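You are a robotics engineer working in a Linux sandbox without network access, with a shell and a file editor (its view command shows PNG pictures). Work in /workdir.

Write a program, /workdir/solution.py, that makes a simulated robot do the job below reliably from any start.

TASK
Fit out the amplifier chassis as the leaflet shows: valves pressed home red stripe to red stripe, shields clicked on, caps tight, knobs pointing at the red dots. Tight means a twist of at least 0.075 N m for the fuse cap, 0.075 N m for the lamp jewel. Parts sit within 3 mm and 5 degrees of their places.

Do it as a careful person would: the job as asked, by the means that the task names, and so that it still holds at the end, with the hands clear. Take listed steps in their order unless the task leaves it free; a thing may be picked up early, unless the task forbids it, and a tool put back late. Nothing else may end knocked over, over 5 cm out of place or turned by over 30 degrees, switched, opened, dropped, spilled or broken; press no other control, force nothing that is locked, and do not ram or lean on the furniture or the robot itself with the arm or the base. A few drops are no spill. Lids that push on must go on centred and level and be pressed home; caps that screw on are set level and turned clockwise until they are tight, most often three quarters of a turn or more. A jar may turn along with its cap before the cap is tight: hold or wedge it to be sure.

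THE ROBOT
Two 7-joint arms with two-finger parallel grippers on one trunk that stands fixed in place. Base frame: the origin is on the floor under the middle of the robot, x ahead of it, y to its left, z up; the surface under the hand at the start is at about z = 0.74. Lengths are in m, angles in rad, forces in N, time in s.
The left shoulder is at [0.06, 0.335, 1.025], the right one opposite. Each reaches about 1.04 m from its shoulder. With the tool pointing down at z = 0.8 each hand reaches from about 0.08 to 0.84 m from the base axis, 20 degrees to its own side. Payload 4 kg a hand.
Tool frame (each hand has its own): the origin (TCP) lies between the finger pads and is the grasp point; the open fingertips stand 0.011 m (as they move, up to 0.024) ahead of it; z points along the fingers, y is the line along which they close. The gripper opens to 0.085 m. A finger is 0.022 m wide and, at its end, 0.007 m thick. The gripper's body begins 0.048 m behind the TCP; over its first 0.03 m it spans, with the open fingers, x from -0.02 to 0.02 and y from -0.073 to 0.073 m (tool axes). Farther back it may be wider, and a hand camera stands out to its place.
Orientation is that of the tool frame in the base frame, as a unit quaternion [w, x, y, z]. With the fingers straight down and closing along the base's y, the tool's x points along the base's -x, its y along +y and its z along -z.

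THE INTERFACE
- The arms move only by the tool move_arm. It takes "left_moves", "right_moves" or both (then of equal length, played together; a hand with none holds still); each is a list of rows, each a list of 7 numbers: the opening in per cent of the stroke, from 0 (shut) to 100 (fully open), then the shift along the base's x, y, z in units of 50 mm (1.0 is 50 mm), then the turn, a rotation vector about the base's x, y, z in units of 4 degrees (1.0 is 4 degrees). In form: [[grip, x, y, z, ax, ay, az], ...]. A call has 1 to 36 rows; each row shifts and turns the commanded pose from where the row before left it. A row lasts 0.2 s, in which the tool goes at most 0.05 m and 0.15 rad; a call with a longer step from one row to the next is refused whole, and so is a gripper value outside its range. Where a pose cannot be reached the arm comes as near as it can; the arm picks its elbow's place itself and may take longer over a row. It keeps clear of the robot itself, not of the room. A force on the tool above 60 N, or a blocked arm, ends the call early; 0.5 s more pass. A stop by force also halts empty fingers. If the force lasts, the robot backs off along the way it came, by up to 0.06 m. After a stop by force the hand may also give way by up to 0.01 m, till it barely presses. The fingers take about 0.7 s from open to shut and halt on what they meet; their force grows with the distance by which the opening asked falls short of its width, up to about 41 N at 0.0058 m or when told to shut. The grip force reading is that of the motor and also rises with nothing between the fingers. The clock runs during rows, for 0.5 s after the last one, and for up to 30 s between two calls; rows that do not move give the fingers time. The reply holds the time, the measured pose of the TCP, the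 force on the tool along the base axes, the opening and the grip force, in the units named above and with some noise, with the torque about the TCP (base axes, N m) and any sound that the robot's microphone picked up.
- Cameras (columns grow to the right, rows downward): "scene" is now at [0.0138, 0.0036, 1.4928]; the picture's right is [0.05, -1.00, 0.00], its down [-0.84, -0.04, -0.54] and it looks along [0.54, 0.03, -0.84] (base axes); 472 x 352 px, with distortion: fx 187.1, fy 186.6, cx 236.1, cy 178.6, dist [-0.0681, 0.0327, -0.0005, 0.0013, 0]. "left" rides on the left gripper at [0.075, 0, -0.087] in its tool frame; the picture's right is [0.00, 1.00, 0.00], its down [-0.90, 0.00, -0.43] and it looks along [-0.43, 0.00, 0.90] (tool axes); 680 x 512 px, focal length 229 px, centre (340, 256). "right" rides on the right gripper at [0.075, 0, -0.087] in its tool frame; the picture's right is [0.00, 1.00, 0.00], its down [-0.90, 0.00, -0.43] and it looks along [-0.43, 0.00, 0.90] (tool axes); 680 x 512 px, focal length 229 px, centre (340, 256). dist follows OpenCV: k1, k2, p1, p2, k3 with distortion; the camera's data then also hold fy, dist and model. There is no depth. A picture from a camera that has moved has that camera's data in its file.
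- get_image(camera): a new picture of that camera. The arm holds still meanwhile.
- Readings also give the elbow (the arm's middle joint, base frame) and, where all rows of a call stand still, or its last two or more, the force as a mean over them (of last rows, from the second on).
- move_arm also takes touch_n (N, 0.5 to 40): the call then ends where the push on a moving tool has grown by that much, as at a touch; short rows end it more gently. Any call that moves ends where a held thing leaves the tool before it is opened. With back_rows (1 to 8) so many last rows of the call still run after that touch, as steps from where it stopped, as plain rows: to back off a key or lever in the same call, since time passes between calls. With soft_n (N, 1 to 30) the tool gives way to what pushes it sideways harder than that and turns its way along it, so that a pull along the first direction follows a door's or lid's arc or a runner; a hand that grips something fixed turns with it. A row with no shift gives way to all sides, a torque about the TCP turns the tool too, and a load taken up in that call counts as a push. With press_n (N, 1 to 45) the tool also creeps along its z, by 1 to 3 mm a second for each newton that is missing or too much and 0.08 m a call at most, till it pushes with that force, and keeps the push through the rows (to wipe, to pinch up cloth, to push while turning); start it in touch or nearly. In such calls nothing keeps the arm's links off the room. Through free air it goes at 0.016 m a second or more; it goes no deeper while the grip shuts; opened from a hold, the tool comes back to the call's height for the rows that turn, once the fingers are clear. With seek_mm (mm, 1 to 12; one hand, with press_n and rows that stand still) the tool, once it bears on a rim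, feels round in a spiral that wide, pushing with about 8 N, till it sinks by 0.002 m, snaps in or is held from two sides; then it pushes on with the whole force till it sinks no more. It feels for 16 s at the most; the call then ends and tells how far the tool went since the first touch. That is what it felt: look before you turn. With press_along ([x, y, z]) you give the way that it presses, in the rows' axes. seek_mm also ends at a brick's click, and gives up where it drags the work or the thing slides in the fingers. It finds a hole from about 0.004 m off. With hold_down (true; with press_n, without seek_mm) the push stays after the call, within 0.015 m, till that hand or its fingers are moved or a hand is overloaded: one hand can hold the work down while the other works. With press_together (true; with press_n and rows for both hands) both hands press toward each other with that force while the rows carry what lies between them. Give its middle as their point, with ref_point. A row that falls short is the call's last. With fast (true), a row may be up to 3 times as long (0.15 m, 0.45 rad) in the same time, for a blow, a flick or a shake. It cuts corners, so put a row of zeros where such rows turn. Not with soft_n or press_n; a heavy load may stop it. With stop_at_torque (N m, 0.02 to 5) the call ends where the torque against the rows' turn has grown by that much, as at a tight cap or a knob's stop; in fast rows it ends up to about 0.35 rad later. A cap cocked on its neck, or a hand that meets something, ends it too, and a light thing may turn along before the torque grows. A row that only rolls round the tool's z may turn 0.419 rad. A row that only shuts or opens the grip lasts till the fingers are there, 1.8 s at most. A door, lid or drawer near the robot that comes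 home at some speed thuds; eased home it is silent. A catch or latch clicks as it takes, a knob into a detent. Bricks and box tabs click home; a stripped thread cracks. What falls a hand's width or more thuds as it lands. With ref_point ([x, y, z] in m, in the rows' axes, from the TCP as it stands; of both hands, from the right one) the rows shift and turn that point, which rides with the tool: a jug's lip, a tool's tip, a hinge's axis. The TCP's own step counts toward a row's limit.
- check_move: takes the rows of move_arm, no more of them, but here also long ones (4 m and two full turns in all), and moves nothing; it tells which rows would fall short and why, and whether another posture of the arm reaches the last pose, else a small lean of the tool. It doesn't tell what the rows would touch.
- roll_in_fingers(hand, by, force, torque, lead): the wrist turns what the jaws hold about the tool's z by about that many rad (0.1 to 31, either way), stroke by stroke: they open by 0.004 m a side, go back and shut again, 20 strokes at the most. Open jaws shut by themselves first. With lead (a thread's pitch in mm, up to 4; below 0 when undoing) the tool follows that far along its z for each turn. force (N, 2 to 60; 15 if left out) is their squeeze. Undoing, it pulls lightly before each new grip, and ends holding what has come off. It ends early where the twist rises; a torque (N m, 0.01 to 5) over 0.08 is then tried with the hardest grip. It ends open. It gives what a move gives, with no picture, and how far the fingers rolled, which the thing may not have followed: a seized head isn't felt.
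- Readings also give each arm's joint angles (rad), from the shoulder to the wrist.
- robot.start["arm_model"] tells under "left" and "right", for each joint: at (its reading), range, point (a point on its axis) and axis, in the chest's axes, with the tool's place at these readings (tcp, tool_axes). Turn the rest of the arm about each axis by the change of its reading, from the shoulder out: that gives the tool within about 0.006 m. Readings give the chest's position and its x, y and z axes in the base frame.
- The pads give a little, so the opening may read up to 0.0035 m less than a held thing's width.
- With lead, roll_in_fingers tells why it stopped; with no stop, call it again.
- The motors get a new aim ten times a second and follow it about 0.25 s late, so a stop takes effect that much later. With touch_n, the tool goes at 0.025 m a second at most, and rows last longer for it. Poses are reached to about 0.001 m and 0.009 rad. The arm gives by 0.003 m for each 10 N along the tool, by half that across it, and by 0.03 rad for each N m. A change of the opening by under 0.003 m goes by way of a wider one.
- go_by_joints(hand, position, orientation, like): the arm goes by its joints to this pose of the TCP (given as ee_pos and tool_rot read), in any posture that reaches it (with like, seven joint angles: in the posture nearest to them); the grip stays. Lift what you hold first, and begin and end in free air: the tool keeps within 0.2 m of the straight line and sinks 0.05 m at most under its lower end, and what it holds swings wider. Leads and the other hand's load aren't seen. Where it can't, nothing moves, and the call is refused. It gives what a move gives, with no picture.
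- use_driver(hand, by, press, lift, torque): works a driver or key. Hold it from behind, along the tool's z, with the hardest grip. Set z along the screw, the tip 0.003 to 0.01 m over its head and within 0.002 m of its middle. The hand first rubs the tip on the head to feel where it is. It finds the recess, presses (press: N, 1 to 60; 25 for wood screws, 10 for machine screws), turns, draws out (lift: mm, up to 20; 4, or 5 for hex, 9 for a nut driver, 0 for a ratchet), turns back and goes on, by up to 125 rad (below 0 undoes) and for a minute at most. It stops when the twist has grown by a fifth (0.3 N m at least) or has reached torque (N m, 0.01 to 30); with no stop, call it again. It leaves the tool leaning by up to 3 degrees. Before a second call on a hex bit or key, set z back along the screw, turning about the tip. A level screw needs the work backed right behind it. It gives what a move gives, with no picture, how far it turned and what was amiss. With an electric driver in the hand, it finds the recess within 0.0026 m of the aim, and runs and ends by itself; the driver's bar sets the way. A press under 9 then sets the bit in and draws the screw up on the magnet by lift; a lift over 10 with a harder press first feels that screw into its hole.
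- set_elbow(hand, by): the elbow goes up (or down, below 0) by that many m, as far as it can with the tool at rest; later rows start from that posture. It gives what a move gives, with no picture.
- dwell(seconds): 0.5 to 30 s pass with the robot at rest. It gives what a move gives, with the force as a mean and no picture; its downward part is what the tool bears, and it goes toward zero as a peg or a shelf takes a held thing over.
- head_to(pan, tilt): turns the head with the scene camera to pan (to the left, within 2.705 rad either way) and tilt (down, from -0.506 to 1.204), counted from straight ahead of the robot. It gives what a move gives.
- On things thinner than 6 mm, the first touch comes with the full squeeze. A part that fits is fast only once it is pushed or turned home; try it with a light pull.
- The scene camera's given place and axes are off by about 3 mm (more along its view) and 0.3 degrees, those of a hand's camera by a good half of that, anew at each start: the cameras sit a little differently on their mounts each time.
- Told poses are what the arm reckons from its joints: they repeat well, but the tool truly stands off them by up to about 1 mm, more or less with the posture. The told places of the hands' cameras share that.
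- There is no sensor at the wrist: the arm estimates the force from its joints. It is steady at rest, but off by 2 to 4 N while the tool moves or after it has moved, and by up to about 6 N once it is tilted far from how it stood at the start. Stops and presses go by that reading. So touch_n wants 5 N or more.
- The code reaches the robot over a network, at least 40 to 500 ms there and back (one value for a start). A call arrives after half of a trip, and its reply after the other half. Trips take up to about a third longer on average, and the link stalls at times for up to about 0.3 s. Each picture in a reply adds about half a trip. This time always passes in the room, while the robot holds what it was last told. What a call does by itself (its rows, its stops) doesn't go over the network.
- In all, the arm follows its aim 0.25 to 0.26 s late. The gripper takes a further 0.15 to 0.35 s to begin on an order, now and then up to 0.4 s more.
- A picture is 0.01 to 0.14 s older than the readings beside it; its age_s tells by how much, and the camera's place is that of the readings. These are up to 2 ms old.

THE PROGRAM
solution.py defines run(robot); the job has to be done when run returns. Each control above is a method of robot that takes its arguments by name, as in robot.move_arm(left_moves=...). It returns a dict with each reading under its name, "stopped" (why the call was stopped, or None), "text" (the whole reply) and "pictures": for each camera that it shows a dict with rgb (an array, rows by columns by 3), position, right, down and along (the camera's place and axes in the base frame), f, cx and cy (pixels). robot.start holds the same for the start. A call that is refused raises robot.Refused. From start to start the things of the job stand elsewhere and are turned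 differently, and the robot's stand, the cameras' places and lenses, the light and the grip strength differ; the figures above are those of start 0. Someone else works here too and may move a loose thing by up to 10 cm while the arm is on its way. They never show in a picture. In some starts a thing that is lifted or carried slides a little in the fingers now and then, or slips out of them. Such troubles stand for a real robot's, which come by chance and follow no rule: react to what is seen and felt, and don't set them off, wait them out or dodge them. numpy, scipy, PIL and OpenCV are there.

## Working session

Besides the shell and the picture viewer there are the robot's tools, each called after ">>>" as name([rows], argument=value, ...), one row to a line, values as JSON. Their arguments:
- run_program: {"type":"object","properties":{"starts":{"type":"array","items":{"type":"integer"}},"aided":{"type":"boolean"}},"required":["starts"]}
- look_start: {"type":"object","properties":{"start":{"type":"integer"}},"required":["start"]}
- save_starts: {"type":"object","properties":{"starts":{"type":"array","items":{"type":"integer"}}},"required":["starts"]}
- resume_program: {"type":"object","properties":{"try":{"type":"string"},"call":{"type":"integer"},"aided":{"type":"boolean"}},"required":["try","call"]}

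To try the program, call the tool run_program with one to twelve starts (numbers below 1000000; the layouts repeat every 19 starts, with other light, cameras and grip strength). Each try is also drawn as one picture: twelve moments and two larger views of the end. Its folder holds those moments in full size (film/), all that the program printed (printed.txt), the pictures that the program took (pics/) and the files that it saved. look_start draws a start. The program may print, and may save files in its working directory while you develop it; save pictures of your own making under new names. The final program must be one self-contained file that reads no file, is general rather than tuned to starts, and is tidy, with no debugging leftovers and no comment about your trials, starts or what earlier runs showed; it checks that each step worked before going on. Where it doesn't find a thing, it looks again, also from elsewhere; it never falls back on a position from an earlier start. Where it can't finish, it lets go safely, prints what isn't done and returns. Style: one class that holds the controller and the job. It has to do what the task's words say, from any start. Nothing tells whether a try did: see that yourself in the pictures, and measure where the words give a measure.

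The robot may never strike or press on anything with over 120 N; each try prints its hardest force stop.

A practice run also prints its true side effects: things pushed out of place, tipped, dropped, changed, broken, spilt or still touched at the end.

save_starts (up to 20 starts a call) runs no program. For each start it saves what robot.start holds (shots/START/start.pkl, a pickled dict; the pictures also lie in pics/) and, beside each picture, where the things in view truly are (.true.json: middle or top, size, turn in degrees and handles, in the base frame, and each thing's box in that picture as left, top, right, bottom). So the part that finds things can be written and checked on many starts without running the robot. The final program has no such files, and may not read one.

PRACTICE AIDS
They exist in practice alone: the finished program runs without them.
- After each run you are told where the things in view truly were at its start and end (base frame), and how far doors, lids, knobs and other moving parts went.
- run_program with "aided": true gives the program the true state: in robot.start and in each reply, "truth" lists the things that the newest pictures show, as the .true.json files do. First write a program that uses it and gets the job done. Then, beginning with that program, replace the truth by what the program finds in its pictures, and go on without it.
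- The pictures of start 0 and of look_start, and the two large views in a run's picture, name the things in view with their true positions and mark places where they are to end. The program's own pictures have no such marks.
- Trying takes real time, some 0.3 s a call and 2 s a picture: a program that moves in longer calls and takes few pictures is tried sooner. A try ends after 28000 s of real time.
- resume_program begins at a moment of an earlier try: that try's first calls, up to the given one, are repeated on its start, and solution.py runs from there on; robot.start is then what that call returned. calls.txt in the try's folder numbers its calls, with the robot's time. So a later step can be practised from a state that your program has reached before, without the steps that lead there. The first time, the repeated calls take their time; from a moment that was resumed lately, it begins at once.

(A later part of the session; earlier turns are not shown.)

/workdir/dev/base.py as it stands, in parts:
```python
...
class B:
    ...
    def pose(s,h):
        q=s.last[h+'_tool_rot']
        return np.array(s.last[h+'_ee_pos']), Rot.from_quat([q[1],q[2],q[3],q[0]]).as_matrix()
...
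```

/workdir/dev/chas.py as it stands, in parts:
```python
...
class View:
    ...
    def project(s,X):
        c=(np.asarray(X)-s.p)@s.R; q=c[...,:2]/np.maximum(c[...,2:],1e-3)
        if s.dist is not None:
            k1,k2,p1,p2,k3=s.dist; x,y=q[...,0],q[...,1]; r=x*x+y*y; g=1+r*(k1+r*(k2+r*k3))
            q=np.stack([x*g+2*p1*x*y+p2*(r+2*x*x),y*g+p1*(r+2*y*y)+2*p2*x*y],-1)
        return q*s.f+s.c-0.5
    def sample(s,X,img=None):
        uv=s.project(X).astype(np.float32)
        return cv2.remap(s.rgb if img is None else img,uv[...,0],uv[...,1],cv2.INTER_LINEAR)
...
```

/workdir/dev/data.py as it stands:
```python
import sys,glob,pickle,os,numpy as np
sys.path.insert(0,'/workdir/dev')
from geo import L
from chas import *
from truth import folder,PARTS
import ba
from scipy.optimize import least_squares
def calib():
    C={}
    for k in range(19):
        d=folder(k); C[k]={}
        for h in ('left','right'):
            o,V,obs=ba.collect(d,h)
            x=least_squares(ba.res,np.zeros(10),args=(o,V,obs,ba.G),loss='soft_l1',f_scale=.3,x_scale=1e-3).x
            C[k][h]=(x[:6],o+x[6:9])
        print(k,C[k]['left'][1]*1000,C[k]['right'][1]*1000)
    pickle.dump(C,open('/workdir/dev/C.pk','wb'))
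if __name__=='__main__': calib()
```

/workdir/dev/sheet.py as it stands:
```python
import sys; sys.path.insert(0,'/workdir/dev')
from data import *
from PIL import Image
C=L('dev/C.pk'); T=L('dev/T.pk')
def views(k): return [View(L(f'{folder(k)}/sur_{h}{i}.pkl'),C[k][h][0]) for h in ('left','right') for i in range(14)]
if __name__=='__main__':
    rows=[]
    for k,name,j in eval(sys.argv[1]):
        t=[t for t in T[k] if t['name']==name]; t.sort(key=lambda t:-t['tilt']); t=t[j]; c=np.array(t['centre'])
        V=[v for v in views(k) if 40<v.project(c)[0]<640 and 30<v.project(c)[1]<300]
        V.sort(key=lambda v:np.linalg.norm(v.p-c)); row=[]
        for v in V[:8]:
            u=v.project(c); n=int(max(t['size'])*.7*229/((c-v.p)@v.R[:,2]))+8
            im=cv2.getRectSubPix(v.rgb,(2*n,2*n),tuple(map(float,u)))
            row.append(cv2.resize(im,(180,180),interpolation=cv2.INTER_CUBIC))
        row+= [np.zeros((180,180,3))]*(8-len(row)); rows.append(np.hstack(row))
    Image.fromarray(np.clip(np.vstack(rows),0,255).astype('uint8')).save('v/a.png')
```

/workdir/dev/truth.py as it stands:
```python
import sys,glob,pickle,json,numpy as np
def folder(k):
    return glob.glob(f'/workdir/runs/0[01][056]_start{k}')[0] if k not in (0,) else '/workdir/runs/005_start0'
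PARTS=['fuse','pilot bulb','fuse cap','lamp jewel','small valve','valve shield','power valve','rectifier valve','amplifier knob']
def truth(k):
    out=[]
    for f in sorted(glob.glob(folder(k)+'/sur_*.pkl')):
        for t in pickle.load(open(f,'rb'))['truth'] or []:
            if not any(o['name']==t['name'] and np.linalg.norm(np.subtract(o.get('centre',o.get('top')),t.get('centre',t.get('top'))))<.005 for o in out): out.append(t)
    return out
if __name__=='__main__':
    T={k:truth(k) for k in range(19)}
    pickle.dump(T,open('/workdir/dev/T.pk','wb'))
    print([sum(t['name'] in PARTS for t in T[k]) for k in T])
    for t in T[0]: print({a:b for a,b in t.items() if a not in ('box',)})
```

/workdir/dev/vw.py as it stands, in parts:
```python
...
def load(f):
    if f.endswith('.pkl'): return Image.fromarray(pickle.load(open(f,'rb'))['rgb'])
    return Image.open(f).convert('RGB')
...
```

View /workdir/v/a.png

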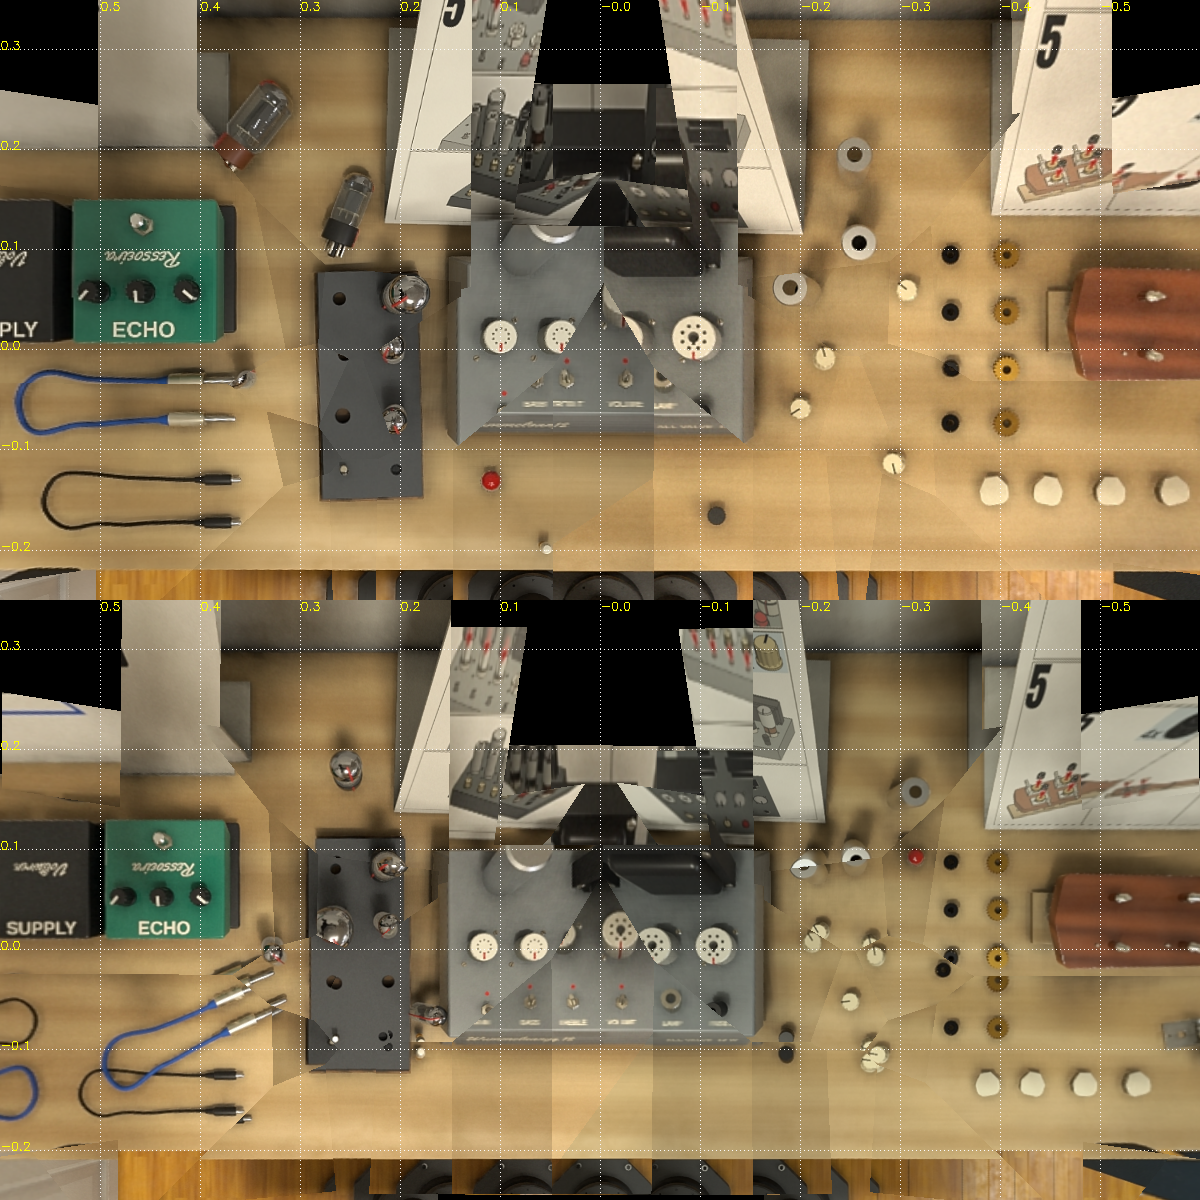

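```bash
cd /workdir; cat > dev/mos2.py <<'E'
import sys; sys.path.insert(0,'/workdir/dev')
from sheet import *
def mosaic(k,z,res,xr,yr):
    V=views(k); o=C[k]['left'][1]
    xs=np.arange(xr[1],xr[0],-res); ys=np.arange(yr[1],yr[0],-res)
    X=np.stack(np.broadcast_arrays(o[0]+xs[:,None],o[1]+ys[None],z),-1)
    S=[];W=[]
    for v in V:
        u=v.project(X); ok=(u[...,0]>2)&(u[...,0]<677)&(u[...,1]>2)&((u[...,1]<280)|((abs(u[...,0]-340)<80)&(u[...,1]<400)))&((X-v.p)@v.R[:,2]>.02)
        s=v.sample(X); l=np.log(s+6); b=np.hypot(l[...,0]-l[...,1]-.2,l[...,1]-l[...,2]-.42)
        S.append(s); W.append(np.where(ok,b,9))
    i=np.argsort(W,0)[1]; out=np.take_along_axis(np.array(S),i[None,...,None],0)[0]
    for x in (0,.1,.2,.3): i=int((xr[1]-x)/res); out[i,::3]=(0,0,255)
    for y in (-.4,-.2,.2,.4): i=int((yr[1]-y)/res); out[::3,i]=(0,0,255)
    cv2.putText(out,str(k),(200,20),0,.6,(255,255,0))
    return out
M=[mosaic(k,.74,.002,(-.23,.35),(-.46,.46)) for k in range(18)]
Image.fromarray(np.clip(np.vstack([np.hstack(M[i:i+3]) for i in range(0,18,3)]),0,255).astype('uint8')).save('v/a.png')
E
python3 dev/mos2.py
```

```text
(no output)
```

View /workdir/v/a.png

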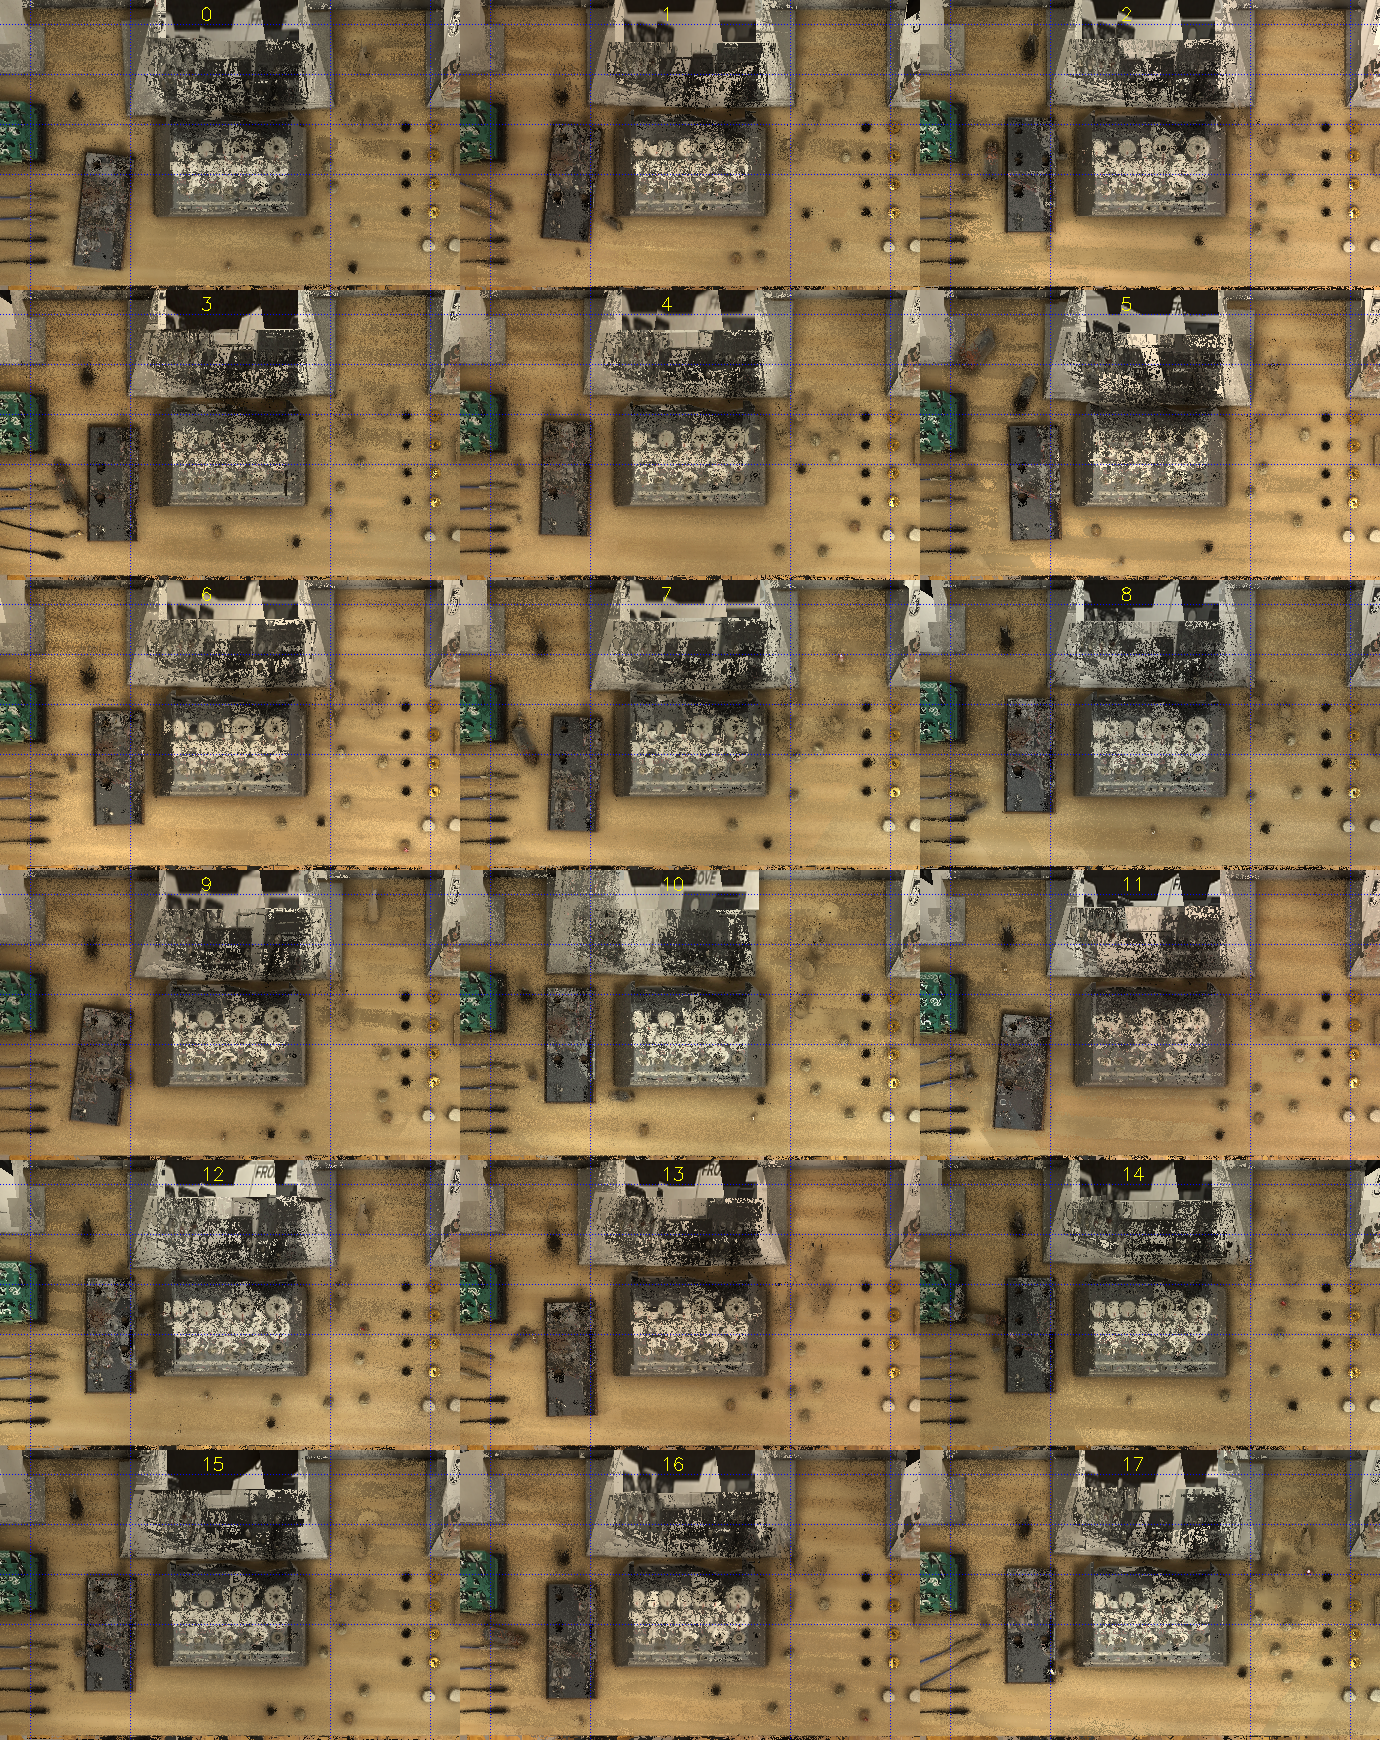

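```bash
cd /workdir
mkdir -p src; cat > src/a_head.py <<'E'
"""Fit out the valve amplifier chassis in the order that its leaflet shows."""
from itertools import product
from types import SimpleNamespace as Record

import cv2
import numpy as np
from scipy.ndimage import maximum_filter
from scipy.optimize import least_squares
from scipy.spatial.transform import Rotation

cv2.setNumThreads(1)

MM = 1e-3
EX, EY, EZ = np.eye(3)
DOWN = np.diag([-1.0, 1.0, -1.0])
SIDE = {'left': 1, 'right': -1}
BENCH_Z = 0.74


# ---------------------------------------------------------------- geometry

def unit(v):
    return v / np.maximum(np.linalg.norm(v, axis=-1, keepdims=True), 1e-9)


def turn(axis, degrees):
    return Rotation.from_rotvec(np.radians(degrees) * unit(np.asarray(axis, float))).as_matrix()


def swing(a, b):
    """The shortest rotation that takes direction a to direction b."""
    return turn(np.cross(a, b), angle(a, b))


def angle(a, b):
    return np.degrees(np.arctan2(np.linalg.norm(np.cross(a, b), axis=-1), np.sum(a * b, -1)))


def wrap(degrees):
    return (degrees + 180) % 360 - 180


def across(axis):
    """Two unit vectors square to the axis and to each other."""
    u = unit(np.cross(EY if abs(axis[2]) > 0.7 else EZ, axis))
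    return u, np.cross(axis, u)


def ramp(value, zero, one):
    return np.clip((value - zero) / (one - zero), 0, 1)


def box(name, low, high, origin=(0, 0, 0), axes=np.eye(3)):
    """A box given by two corners (mm) in the frame at origin with these axes."""
    low, high = np.array(low) * MM, np.array(high) * MM
    return Record(name=name, centre=origin + axes @ (low + high) / 2, half=abs(high - low) / 2, axes=axes)


def corners(b):
    return b.centre + np.array(list(product((-1, 1), repeat=3))) * b.half @ b.axes.T


def box_gap(b, points):
    q = abs((points - b.centre) @ b.axes) - b.half
    return np.linalg.norm(np.maximum(q, 0), axis=-1) + np.minimum(q.max(-1), 0)


def plane_grid(centre, axes, rows, columns, step):
    a, b = np.arange(-rows, rows + 1) * step, np.arange(-columns, columns + 1) * step
    return centre + a[:, None, None] * axes[:, 0] + b[None, :, None] * axes[:, 1]


# ---------------------------------------------------------------- the hand

def reach_of_tips(width):
    """How far the fingertips stand ahead of the TCP at this opening."""
    return 0.024 - 0.013 * (max(width - 0.01, 0) / 0.075) ** 2


def hand_boxes(width):
    """The gripper, its camera and the wrist as boxes in the tool frame."""
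    w, tip = width / MM / 2, reach_of_tips(width) / MM
    boxes = [box('palm', (-20, -40, -100), (20, 40, -48)),
             box('camera', (20, -16, -118), (99, 16, -80)),
             box('plug', (-57, -20, -126), (-20, 20, -79)),
             box('bracket', (20, -50, -190), (83, 50, -129)),
             box('neck', (-36, -36, -240), (36, 36, -88)),
             box('wrist', (-50, -50, -370), (50, 50, -240))]
    for s in (-1, 1):
        boxes.append(box('finger', (-11, s * w, tip - 40), (11, s * (w + 8), tip)))
        joint, corner, knuckle = (w + 7.5, tip - 44.5), (w + 25.5, tip - 51), (max(58, w + 25), -72)
        for a, b, depth in ((joint, corner, 13.5), (corner, knuckle, 13.5), (joint, (12.7, -78), 19.5)):
            a, b = np.array([0, s * a[0], a[1]]), np.array([0, s * b[0], b[1]])
            along = unit(b - a)
            axes = np.stack([EX, np.cross(along, EX), along], 1)
            boxes.append(box('link', (-depth, -6.5, -6), (depth, 6.5, np.linalg.norm(b - a) + 6), a * MM, axes))
        boxes.append(box('link', (-13.5, s * 30, -88), (13.5, s * (max(58, w + 25) + 5), -66)))
    return boxes

E
cat > src/b_see.py <<'E'

# ---------------------------------------------------------------- pictures

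def make_view(picture, mount=np.zeros(6)):
    """A picture with its camera; mount is the camera's correction (shift, turn) in its own axes."""
    axes = Rotation.from_matrix(np.stack([picture[k] for k in ('right', 'down', 'along')], 1)).as_matrix()
    return Record(rgb=picture['rgb'], pos=picture['position'] + axes @ mount[:3],
                  axes=axes @ Rotation.from_rotvec(mount[3:]).as_matrix(), dist=picture.get('dist'),
                  f=np.array([picture['f'], picture.get('fy', picture['f'])]),
                  c=np.array([picture['cx'], picture['cy']]) - 0.5)


def project(view, points):
    p = (points - view.pos) @ view.axes
    q = p[..., :2] / np.maximum(p[..., 2:], 1e-3)
    if view.dist is not None:
        k1, k2, p1, p2, k3 = view.dist
        x, y = q[..., 0], q[..., 1]
        r = x * x + y * y
        g = 1 + r * (k1 + r * (k2 + r * k3))
        q = np.stack([x * g + 2 * p1 * x * y + p2 * (r + 2 * x * x), y * g + p1 * (r + 2 * y * y) + 2 * p2 * x * y], -1)
    return q * view.f + view.c


def lookup(image, pixels):
    """The image's values at these pixels (rows x columns x 2); zero outside it."""
    return cv2.remap(image, np.ascontiguousarray(pixels, np.float32), None, cv2.INTER_LINEAR)


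def blur(image, sigma):
    return cv2.GaussianBlur(image, (0, 0), sigma)


def room_depth(view, boxes):
    """For each pixel the depth of the bench or the furniture, and whether the bench is what it shows."""
    rows, columns = view.rgb.shape[:2]
    u, v = np.meshgrid(np.arange(0.5, columns, 2), np.arange(0.5, rows, 2))
    rays = np.stack([(u - view.c[0]) / view.f[0], (v - view.c[1]) / view.f[1], np.ones_like(u)], -1) @ view.axes.T
    rays = rays.astype(np.float32)
    floor = np.minimum((BENCH_Z - view.pos[2]) / np.minimum(rays[..., 2], -1e-6), 2).astype(np.float32)
    depth = floor.copy()
    for b in boxes:
        start, near, far = (view.pos - b.centre) @ b.axes, 0, 9
        for k in range(3):
            step = 1 / (rays @ b.axes[:, k].astype(np.float32) + 1e-9)
            middle, half = -float(start[k]) * step, float(b.half[k]) * abs(step)
            near, far = np.maximum(near, middle - half), np.minimum(far, middle + half)
        depth = np.where(near < far, np.minimum(depth, near), depth)
    bench = (depth == floor) & (floor < 0.6)
    return cv2.resize(depth, (columns, rows)), cv2.resize(bench.astype(np.uint8), (columns, rows)) > 0


def hand_mask(view, tcp, axes, width):
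    mask = np.zeros(view.rgb.shape[:2], np.uint8)
    for b in hand_boxes(width):
        if b.name in ('palm', 'finger', 'link'):
            outline = np.clip(project(view, tcp + corners(b) @ axes.T), -5000, 5000).astype(np.int32)
            cv2.fillConvexPoly(mask, cv2.convexHull(outline), 1)
    return cv2.dilate(mask, np.ones((5, 5), np.uint8)) > 0


def develop(view, boxes, hidden, bench_colour):
    """Add the maps that the part finder reads; colours are taken relative to the bench's."""
    depth, bench = room_depth(view, boxes)
    depth[hidden] = 0
    light = np.log(blur(view.rgb.astype(np.float32), 0.6) + 8)
    colour = light @ np.array([[1 / 3, 1, 0], [1 / 3, -1, 1], [1 / 3, 0, -1]], np.float32)
    wood = colour[bench & ~hidden & (colour[..., 2] > 0.25) & (colour[..., 1] > 0.08)][::7]
    view.bench_colour = np.median(wood, 0) if len(wood) > 500 else bench_colour
    colour -= view.bench_colour
    level = np.exp(colour[..., 0] / 2)
    busy = blur(np.minimum(abs(level - blur(level, 2)), 0.12), 1.5)
    view.colour = np.clip(np.dstack([colour * [50, 100, 100] + 128, busy * 2000]) + 0.5, 0, 255).astype(np.uint8)
    shade = np.dstack([2 * level, 1.2 * colour[..., 1] * level, 1.2 * colour[..., 2] * level])
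    maps = []
    for sigma, floor in ((0.6, 0.02), (2.0, 0.01)):
        gy, gx = np.gradient(blur(shade, sigma), axis=(0, 1))
        xx, yy, xy = (gx * gx).sum(2), (gy * gy).sum(2), (gx * gy).sum(2)
        strength = np.sqrt(xx + yy) + 1e-6
        scale = 60 / strength / (blur(strength, 1.5 + sigma) + floor)
        maps += [(xx - yy) * scale, 2 * xy * scale]
    view.edges = np.clip(np.dstack(maps) + 128.5, 0, 255).astype(np.uint8)
    view.depth = np.minimum(depth * 1000, 2000).astype(np.uint16)
    return view


def channels(colour):
    """Brightness, red against green, green against blue (log ratios to the bench's) and local contrast."""
    c = colour.astype(np.float32)
    return (c[..., 0] - 128) / 50, (c[..., 1] - 128) / 100, (c[..., 2] - 128) / 100, c[..., 3] / 2000


# ---------------------------------------------------------------- the parts

def shape(length, sides=(), rims=(), dome=None, bands=(), faces=()):
    """Probe points of a turned part, in mm from its foot, for its outline and for its materials.

    A point's five numbers go with (top, axis, toward the camera, sideways, up the picture). Its six weights go
    with (always, seen from the side, from above, from below, top rim in sight, foot rim in sight).
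    """
    points, tangents, weights = [], [], []
    for s0, s1, r0, r1 in sides:
        n = int(np.clip((s1 - s0) / 4, 2, 8))
        for t, y in product((np.arange(n) + 0.5) / n, (-1, 1)):
            points.append((s0 + t * (s1 - s0), 0, y * (r0 + t * (r1 - r0)), 0))
            tangents.append((s1 - s0, 0, y * (r1 - r0), 0))
            weights.append(np.array([0, 1, 0, 0, 0, 0]) * (s1 - s0) / n)
    for s, r, facing in rims:
        n = 16 if r > 6 else 8
        for phi in (np.arange(n) + 0.5) * 2 * np.pi / n:
            x, y = np.cos(phi), np.sin(phi)
            if x > 0 or facing:
                points.append((s, r * x, r * y, 0))
                tangents.append((0, -y, x, 0))
                weight = [0, 1, facing > 0, facing < 0, 0, 0] if x > 0 else [0, 0, 0, 0, facing > 0, facing < 0]
                weights.append(np.array(weight) * 5 * r / n)
    patches = []
    if dome:
        s, r, height, material = dome
        for phi in (np.arange(10) + 0.5) * np.pi / 10:
            y, z = np.cos(phi), np.sin(phi)
            points.append((s, 0, r * y, r * z))
            tangents.append((0, 0, -z, y))
            weights.append(np.array([1, 0, 0, 0, 0, 0]) * np.pi * r / 10)
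        spots = [(s + 0.6 * height, 0, 0.6 * r * y, 0) for y in (-1, 0, 1)]
        spots += [(s + 0.3 * height, 0.5 * r, 0.4 * r * y, 0) for y in (-1, 1)]
        spots += [(s, 0, 0.3 * r * y, 0.7 * r) for y in (-1, 1)]
        patches.append((material, spots, [0.6, 0, 0.4, -0.6, 0, 0]))
    for s0, s1, r, material in bands:
        spots = [(s0 + t * (s1 - s0), r * np.cos(phi), r * np.sin(phi), 0)
                 for t in (0.2, 0.5, 0.8) for phi in (-0.7, 0, 0.7)]
        patches.append((material, spots, [0, 1, 0, 0, 0, 0]))
    for s, r, material in faces:
        spots = [(s, r * np.cos(phi), r * np.sin(phi), 0) for phi in np.arange(8) * np.pi / 4]
        patches.append((material, spots, [0, 0, s > 0, s == 0, 0, 0]))

    def table(rows, first):
        rows = (np.array(rows, float) - [first * length, 0, 0, 0]) * MM
        return np.column_stack([np.full(len(rows), first), rows]).astype(np.float32)

    return Record(points=table(points, 1), tangents=table(tangents, 0), weights=np.array(weights, np.float32),
                  patches=[(m, table(spots, 1), np.array(w, np.float32)) for m, spots, w in patches],
                  squash=dome[2] / dome[1] if dome else 1)


SHAPES = {
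    'fuse': dict(length=32, sides=[(0, 32, 3.2, 3.2)], rims=[(32, 3.2, 1), (25.6, 3.2, 0), (6.4, 3.2, 0), (0, 3.2, -1)],
                 bands=[(7, 25, 3, 'white'), (26, 32, 3, 'metal')], faces=[(32, 1.3, 'metal')]),
    'bulb': dict(length=27, sides=[(0, 12, 4.5, 4.5), (12, 23, 4.7, 5)], rims=[(12, 4.5, 0), (0, 4.5, -1)],
                 dome=(22.5, 5, 5, 'white'), bands=[(1, 11, 4.5, 'brass'), (13, 23, 5, 'white')]),
    'fuse cap': dict(length=18, sides=[(0, 18, 9, 9)], rims=[(17.5, 9, 1), (0, 9, -1)],
                     bands=[(1, 17, 9, 'black')], faces=[(18, 5, 'black')]),
    'jewel': dict(length=22, sides=[(0, 9, 10.5, 10.5), (9, 14, 9, 9)], rims=[(9, 9, 0), (0, 10.5, -1)],
                  dome=(14, 9, 8, 'red'), bands=[(9, 15, 9, 'red'), (1, 8, 10.5, 'metal')]),
    'knob': dict(length=17, sides=[(2, 17, 9.3, 8.3)], rims=[(17, 8.3, 1), (0, 10.5, -1)],
                 bands=[(2, 16, 9, 'cream')], faces=[(17, 5, 'cream')]),
    'shield': dict(length=67, sides=[(0, 66, 14, 14)], rims=[(66.5, 13.7, 1), (67, 6, 1), (0, 14, -1)],
                   bands=[(30, 64, 14, 'metal')], faces=[(67, 9.7, 'grey'), (67, 3, 'hole')]),
    'small valve': dict(length=58, sides=[(9, 44, 10.5, 10.5), (21, 39, 6.5, 6.5)], rims=[(44, 10.5, 0), (8, 9.5, -1)],
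                        dome=(44, 10.5, 10, 'mirror'), bands=[(21, 38, 6, 'plate'), (8, 18, 6, 'glass')]),
    'power valve': dict(length=82, sides=[(14, 34, 15.5, 15.5), (34, 69, 14.2, 14.2)],
                        rims=[(69, 14.2, 0), (34, 15.5, 0), (14, 15.5, -1)],
                        dome=(69, 14.2, 13, 'mirror'), bands=[(15, 33, 15.5, 'black'), (44, 62, 9, 'plate')]),
    'rectifier': dict(length=96, sides=[(14, 34, 15.5, 15.5), (40, 82, 17.7, 17.7)],
                      rims=[(82, 17.7, 0), (34, 15.5, 0), (14, 15.5, -1)],
                      dome=(82, 17.7, 14, 'mirror'), bands=[(15, 33, 15.5, 'brown'), (48, 72, 11, 'plate')]),
}
MODELS = {name: shape(**spec) for name, spec in SHAPES.items()}


def probe(views, model, tops, axes, coarse=False):
    """Edge evidence along the outline, and the colours at the material patches, for each view and pose."""
    pos, rot = np.array([v.pos for v in views]), np.array([v.axes for v in views])
    top = (tops - pos[:, None]) @ rot
    axis = axes @ rot
    eye = -unit(top)
    cos = np.sum(eye * axis, -1, keepdims=True)
    sin = np.sqrt(np.maximum(1 - cos * cos, 0))
    toward = unit(eye - cos * axis)
    upward = (sin * axis - cos * toward) * np.hypot(model.squash * sin, cos)
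    basis = np.stack([top, axis, toward, np.cross(axis, toward), upward], 2).astype(np.float32)
    aspect = np.concatenate([np.ones_like(cos), sin, np.maximum(cos, 0), np.maximum(-cos, 0),
                             ramp(cos, -0.1, 0.1), ramp(-cos, -0.1, 0.1)], -1).astype(np.float32)

    def place(table):
        p = table @ basis
        q = p[..., :2] / np.maximum(p[..., 2:], 1e-3)
        pixels = [np.float32(v.f) * k + np.float32(v.c) for v, k in zip(views, q)]
        depth = np.array([lookup(v.depth, k) for v, k in zip(views, pixels)])
        return q, pixels, (depth * MM > p[..., 2] - 0.004) & (p[..., 2] > 0.03)

    q, pixels, seen = place(model.points)
    t = model.tangents @ basis
    tx, ty = t[..., 0] - q[..., 0] * t[..., 2], t[..., 1] - q[..., 1] * t[..., 2]
    e = np.array([lookup(v.edges, k) for v, k in zip(views, pixels)])[..., 2 * coarse:2 * coarse + 2] - np.float32(128)
    edge = (e[..., 0] * (ty * ty - tx * tx) - e[..., 1] * 2 * tx * ty) / (tx * tx + ty * ty + 1e-20) / 60
    out = Record(edge=edge, weight=aspect @ model.weights.T, seen=seen, pixels=pixels, patches=[])
    for material, table, weight in model.patches:
        _, pixels, seen = place(table)
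        colour = np.array([lookup(v.colour, k) for v, k in zip(views, pixels)])
        out.patches.append((material, colour, seen * np.maximum(aspect @ weight, 0)[..., None]))
    return out

E
cat > dev/build.sh <<'E'
#!/bin/sh
cd /workdir; cat src/[a-z]_*.py > dev/sol.py
E
chmod +x dev/build.sh; dev/build.sh
cat > dev/ds.py <<'E'
import sys,glob,pickle,os,time,numpy as np
sys.path.insert(0,'/workdir/dev')
from sol import *
from truth import folder
from PIL import Image
np.set_printoptions(precision=2,suppress=True,linewidth=200)
def L(f): return pickle.load(open(f,'rb'))
C=L('/workdir/dev/C.pk'); T=L('/workdir/dev/T.pk')
N={'fuse':'fuse','pilot bulb':'bulb','fuse cap':'fuse cap','lamp jewel':'jewel','small valve':'small valve','valve shield':'shield','power valve':'power valve','rectifier valve':'rectifier','amplifier knob':'knob'}
def origin(k): o=C[k]['left'][1]; return np.array([o[0],o[1],.7965])
def mount(k,h): return C[k][h][0]
def mk(p,m,boxes):
    v=make_view(p,m); return develop(v,boxes,hand_mask(v,p['tcp'],p['R'],p['width']),np.array([4.9,.19,.4]))
def simple_boxes(o): return [box('chassis',(-83,-152,-56),(95,152,0),o)]
def sviews(k,boxes=None,hands=('left','right')):
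    return [mk(L(f'{folder(k)}/sur_{h}{i}.pkl'),mount(k,h),boxes or simple_boxes(origin(k))) for h in hands for i in range(14)]
def save(a,f='/workdir/v/a.png'): Image.fromarray(np.clip(a,0,255).astype('uint8')).save(f)
E
cat > dev/t1.py <<'E'
from ds import *
t=time.time(); V=sviews(2); print(time.time()-t)
out=[]
for v in (V[2],V[17]):
    e=v.edges.astype(float)-128
    out.append(np.hstack([v.rgb*np.where(v.depth[...,None]>0,1,.3)+np.where(v.depth[...,None]>0,0,[60,0,0]),np.dstack([np.hypot(e[...,0],e[...,1])*2]*3)]))
v=V[2]; e=v.edges.astype(float)-128
out.append(np.hstack([np.dstack([v.colour[...,3]]*3),np.dstack([np.hypot(e[...,2],e[...,3])*2]*3)]))
save(np.vstack(out))
E
python3 dev/t1.py
```

```text
2.191878080368042
```

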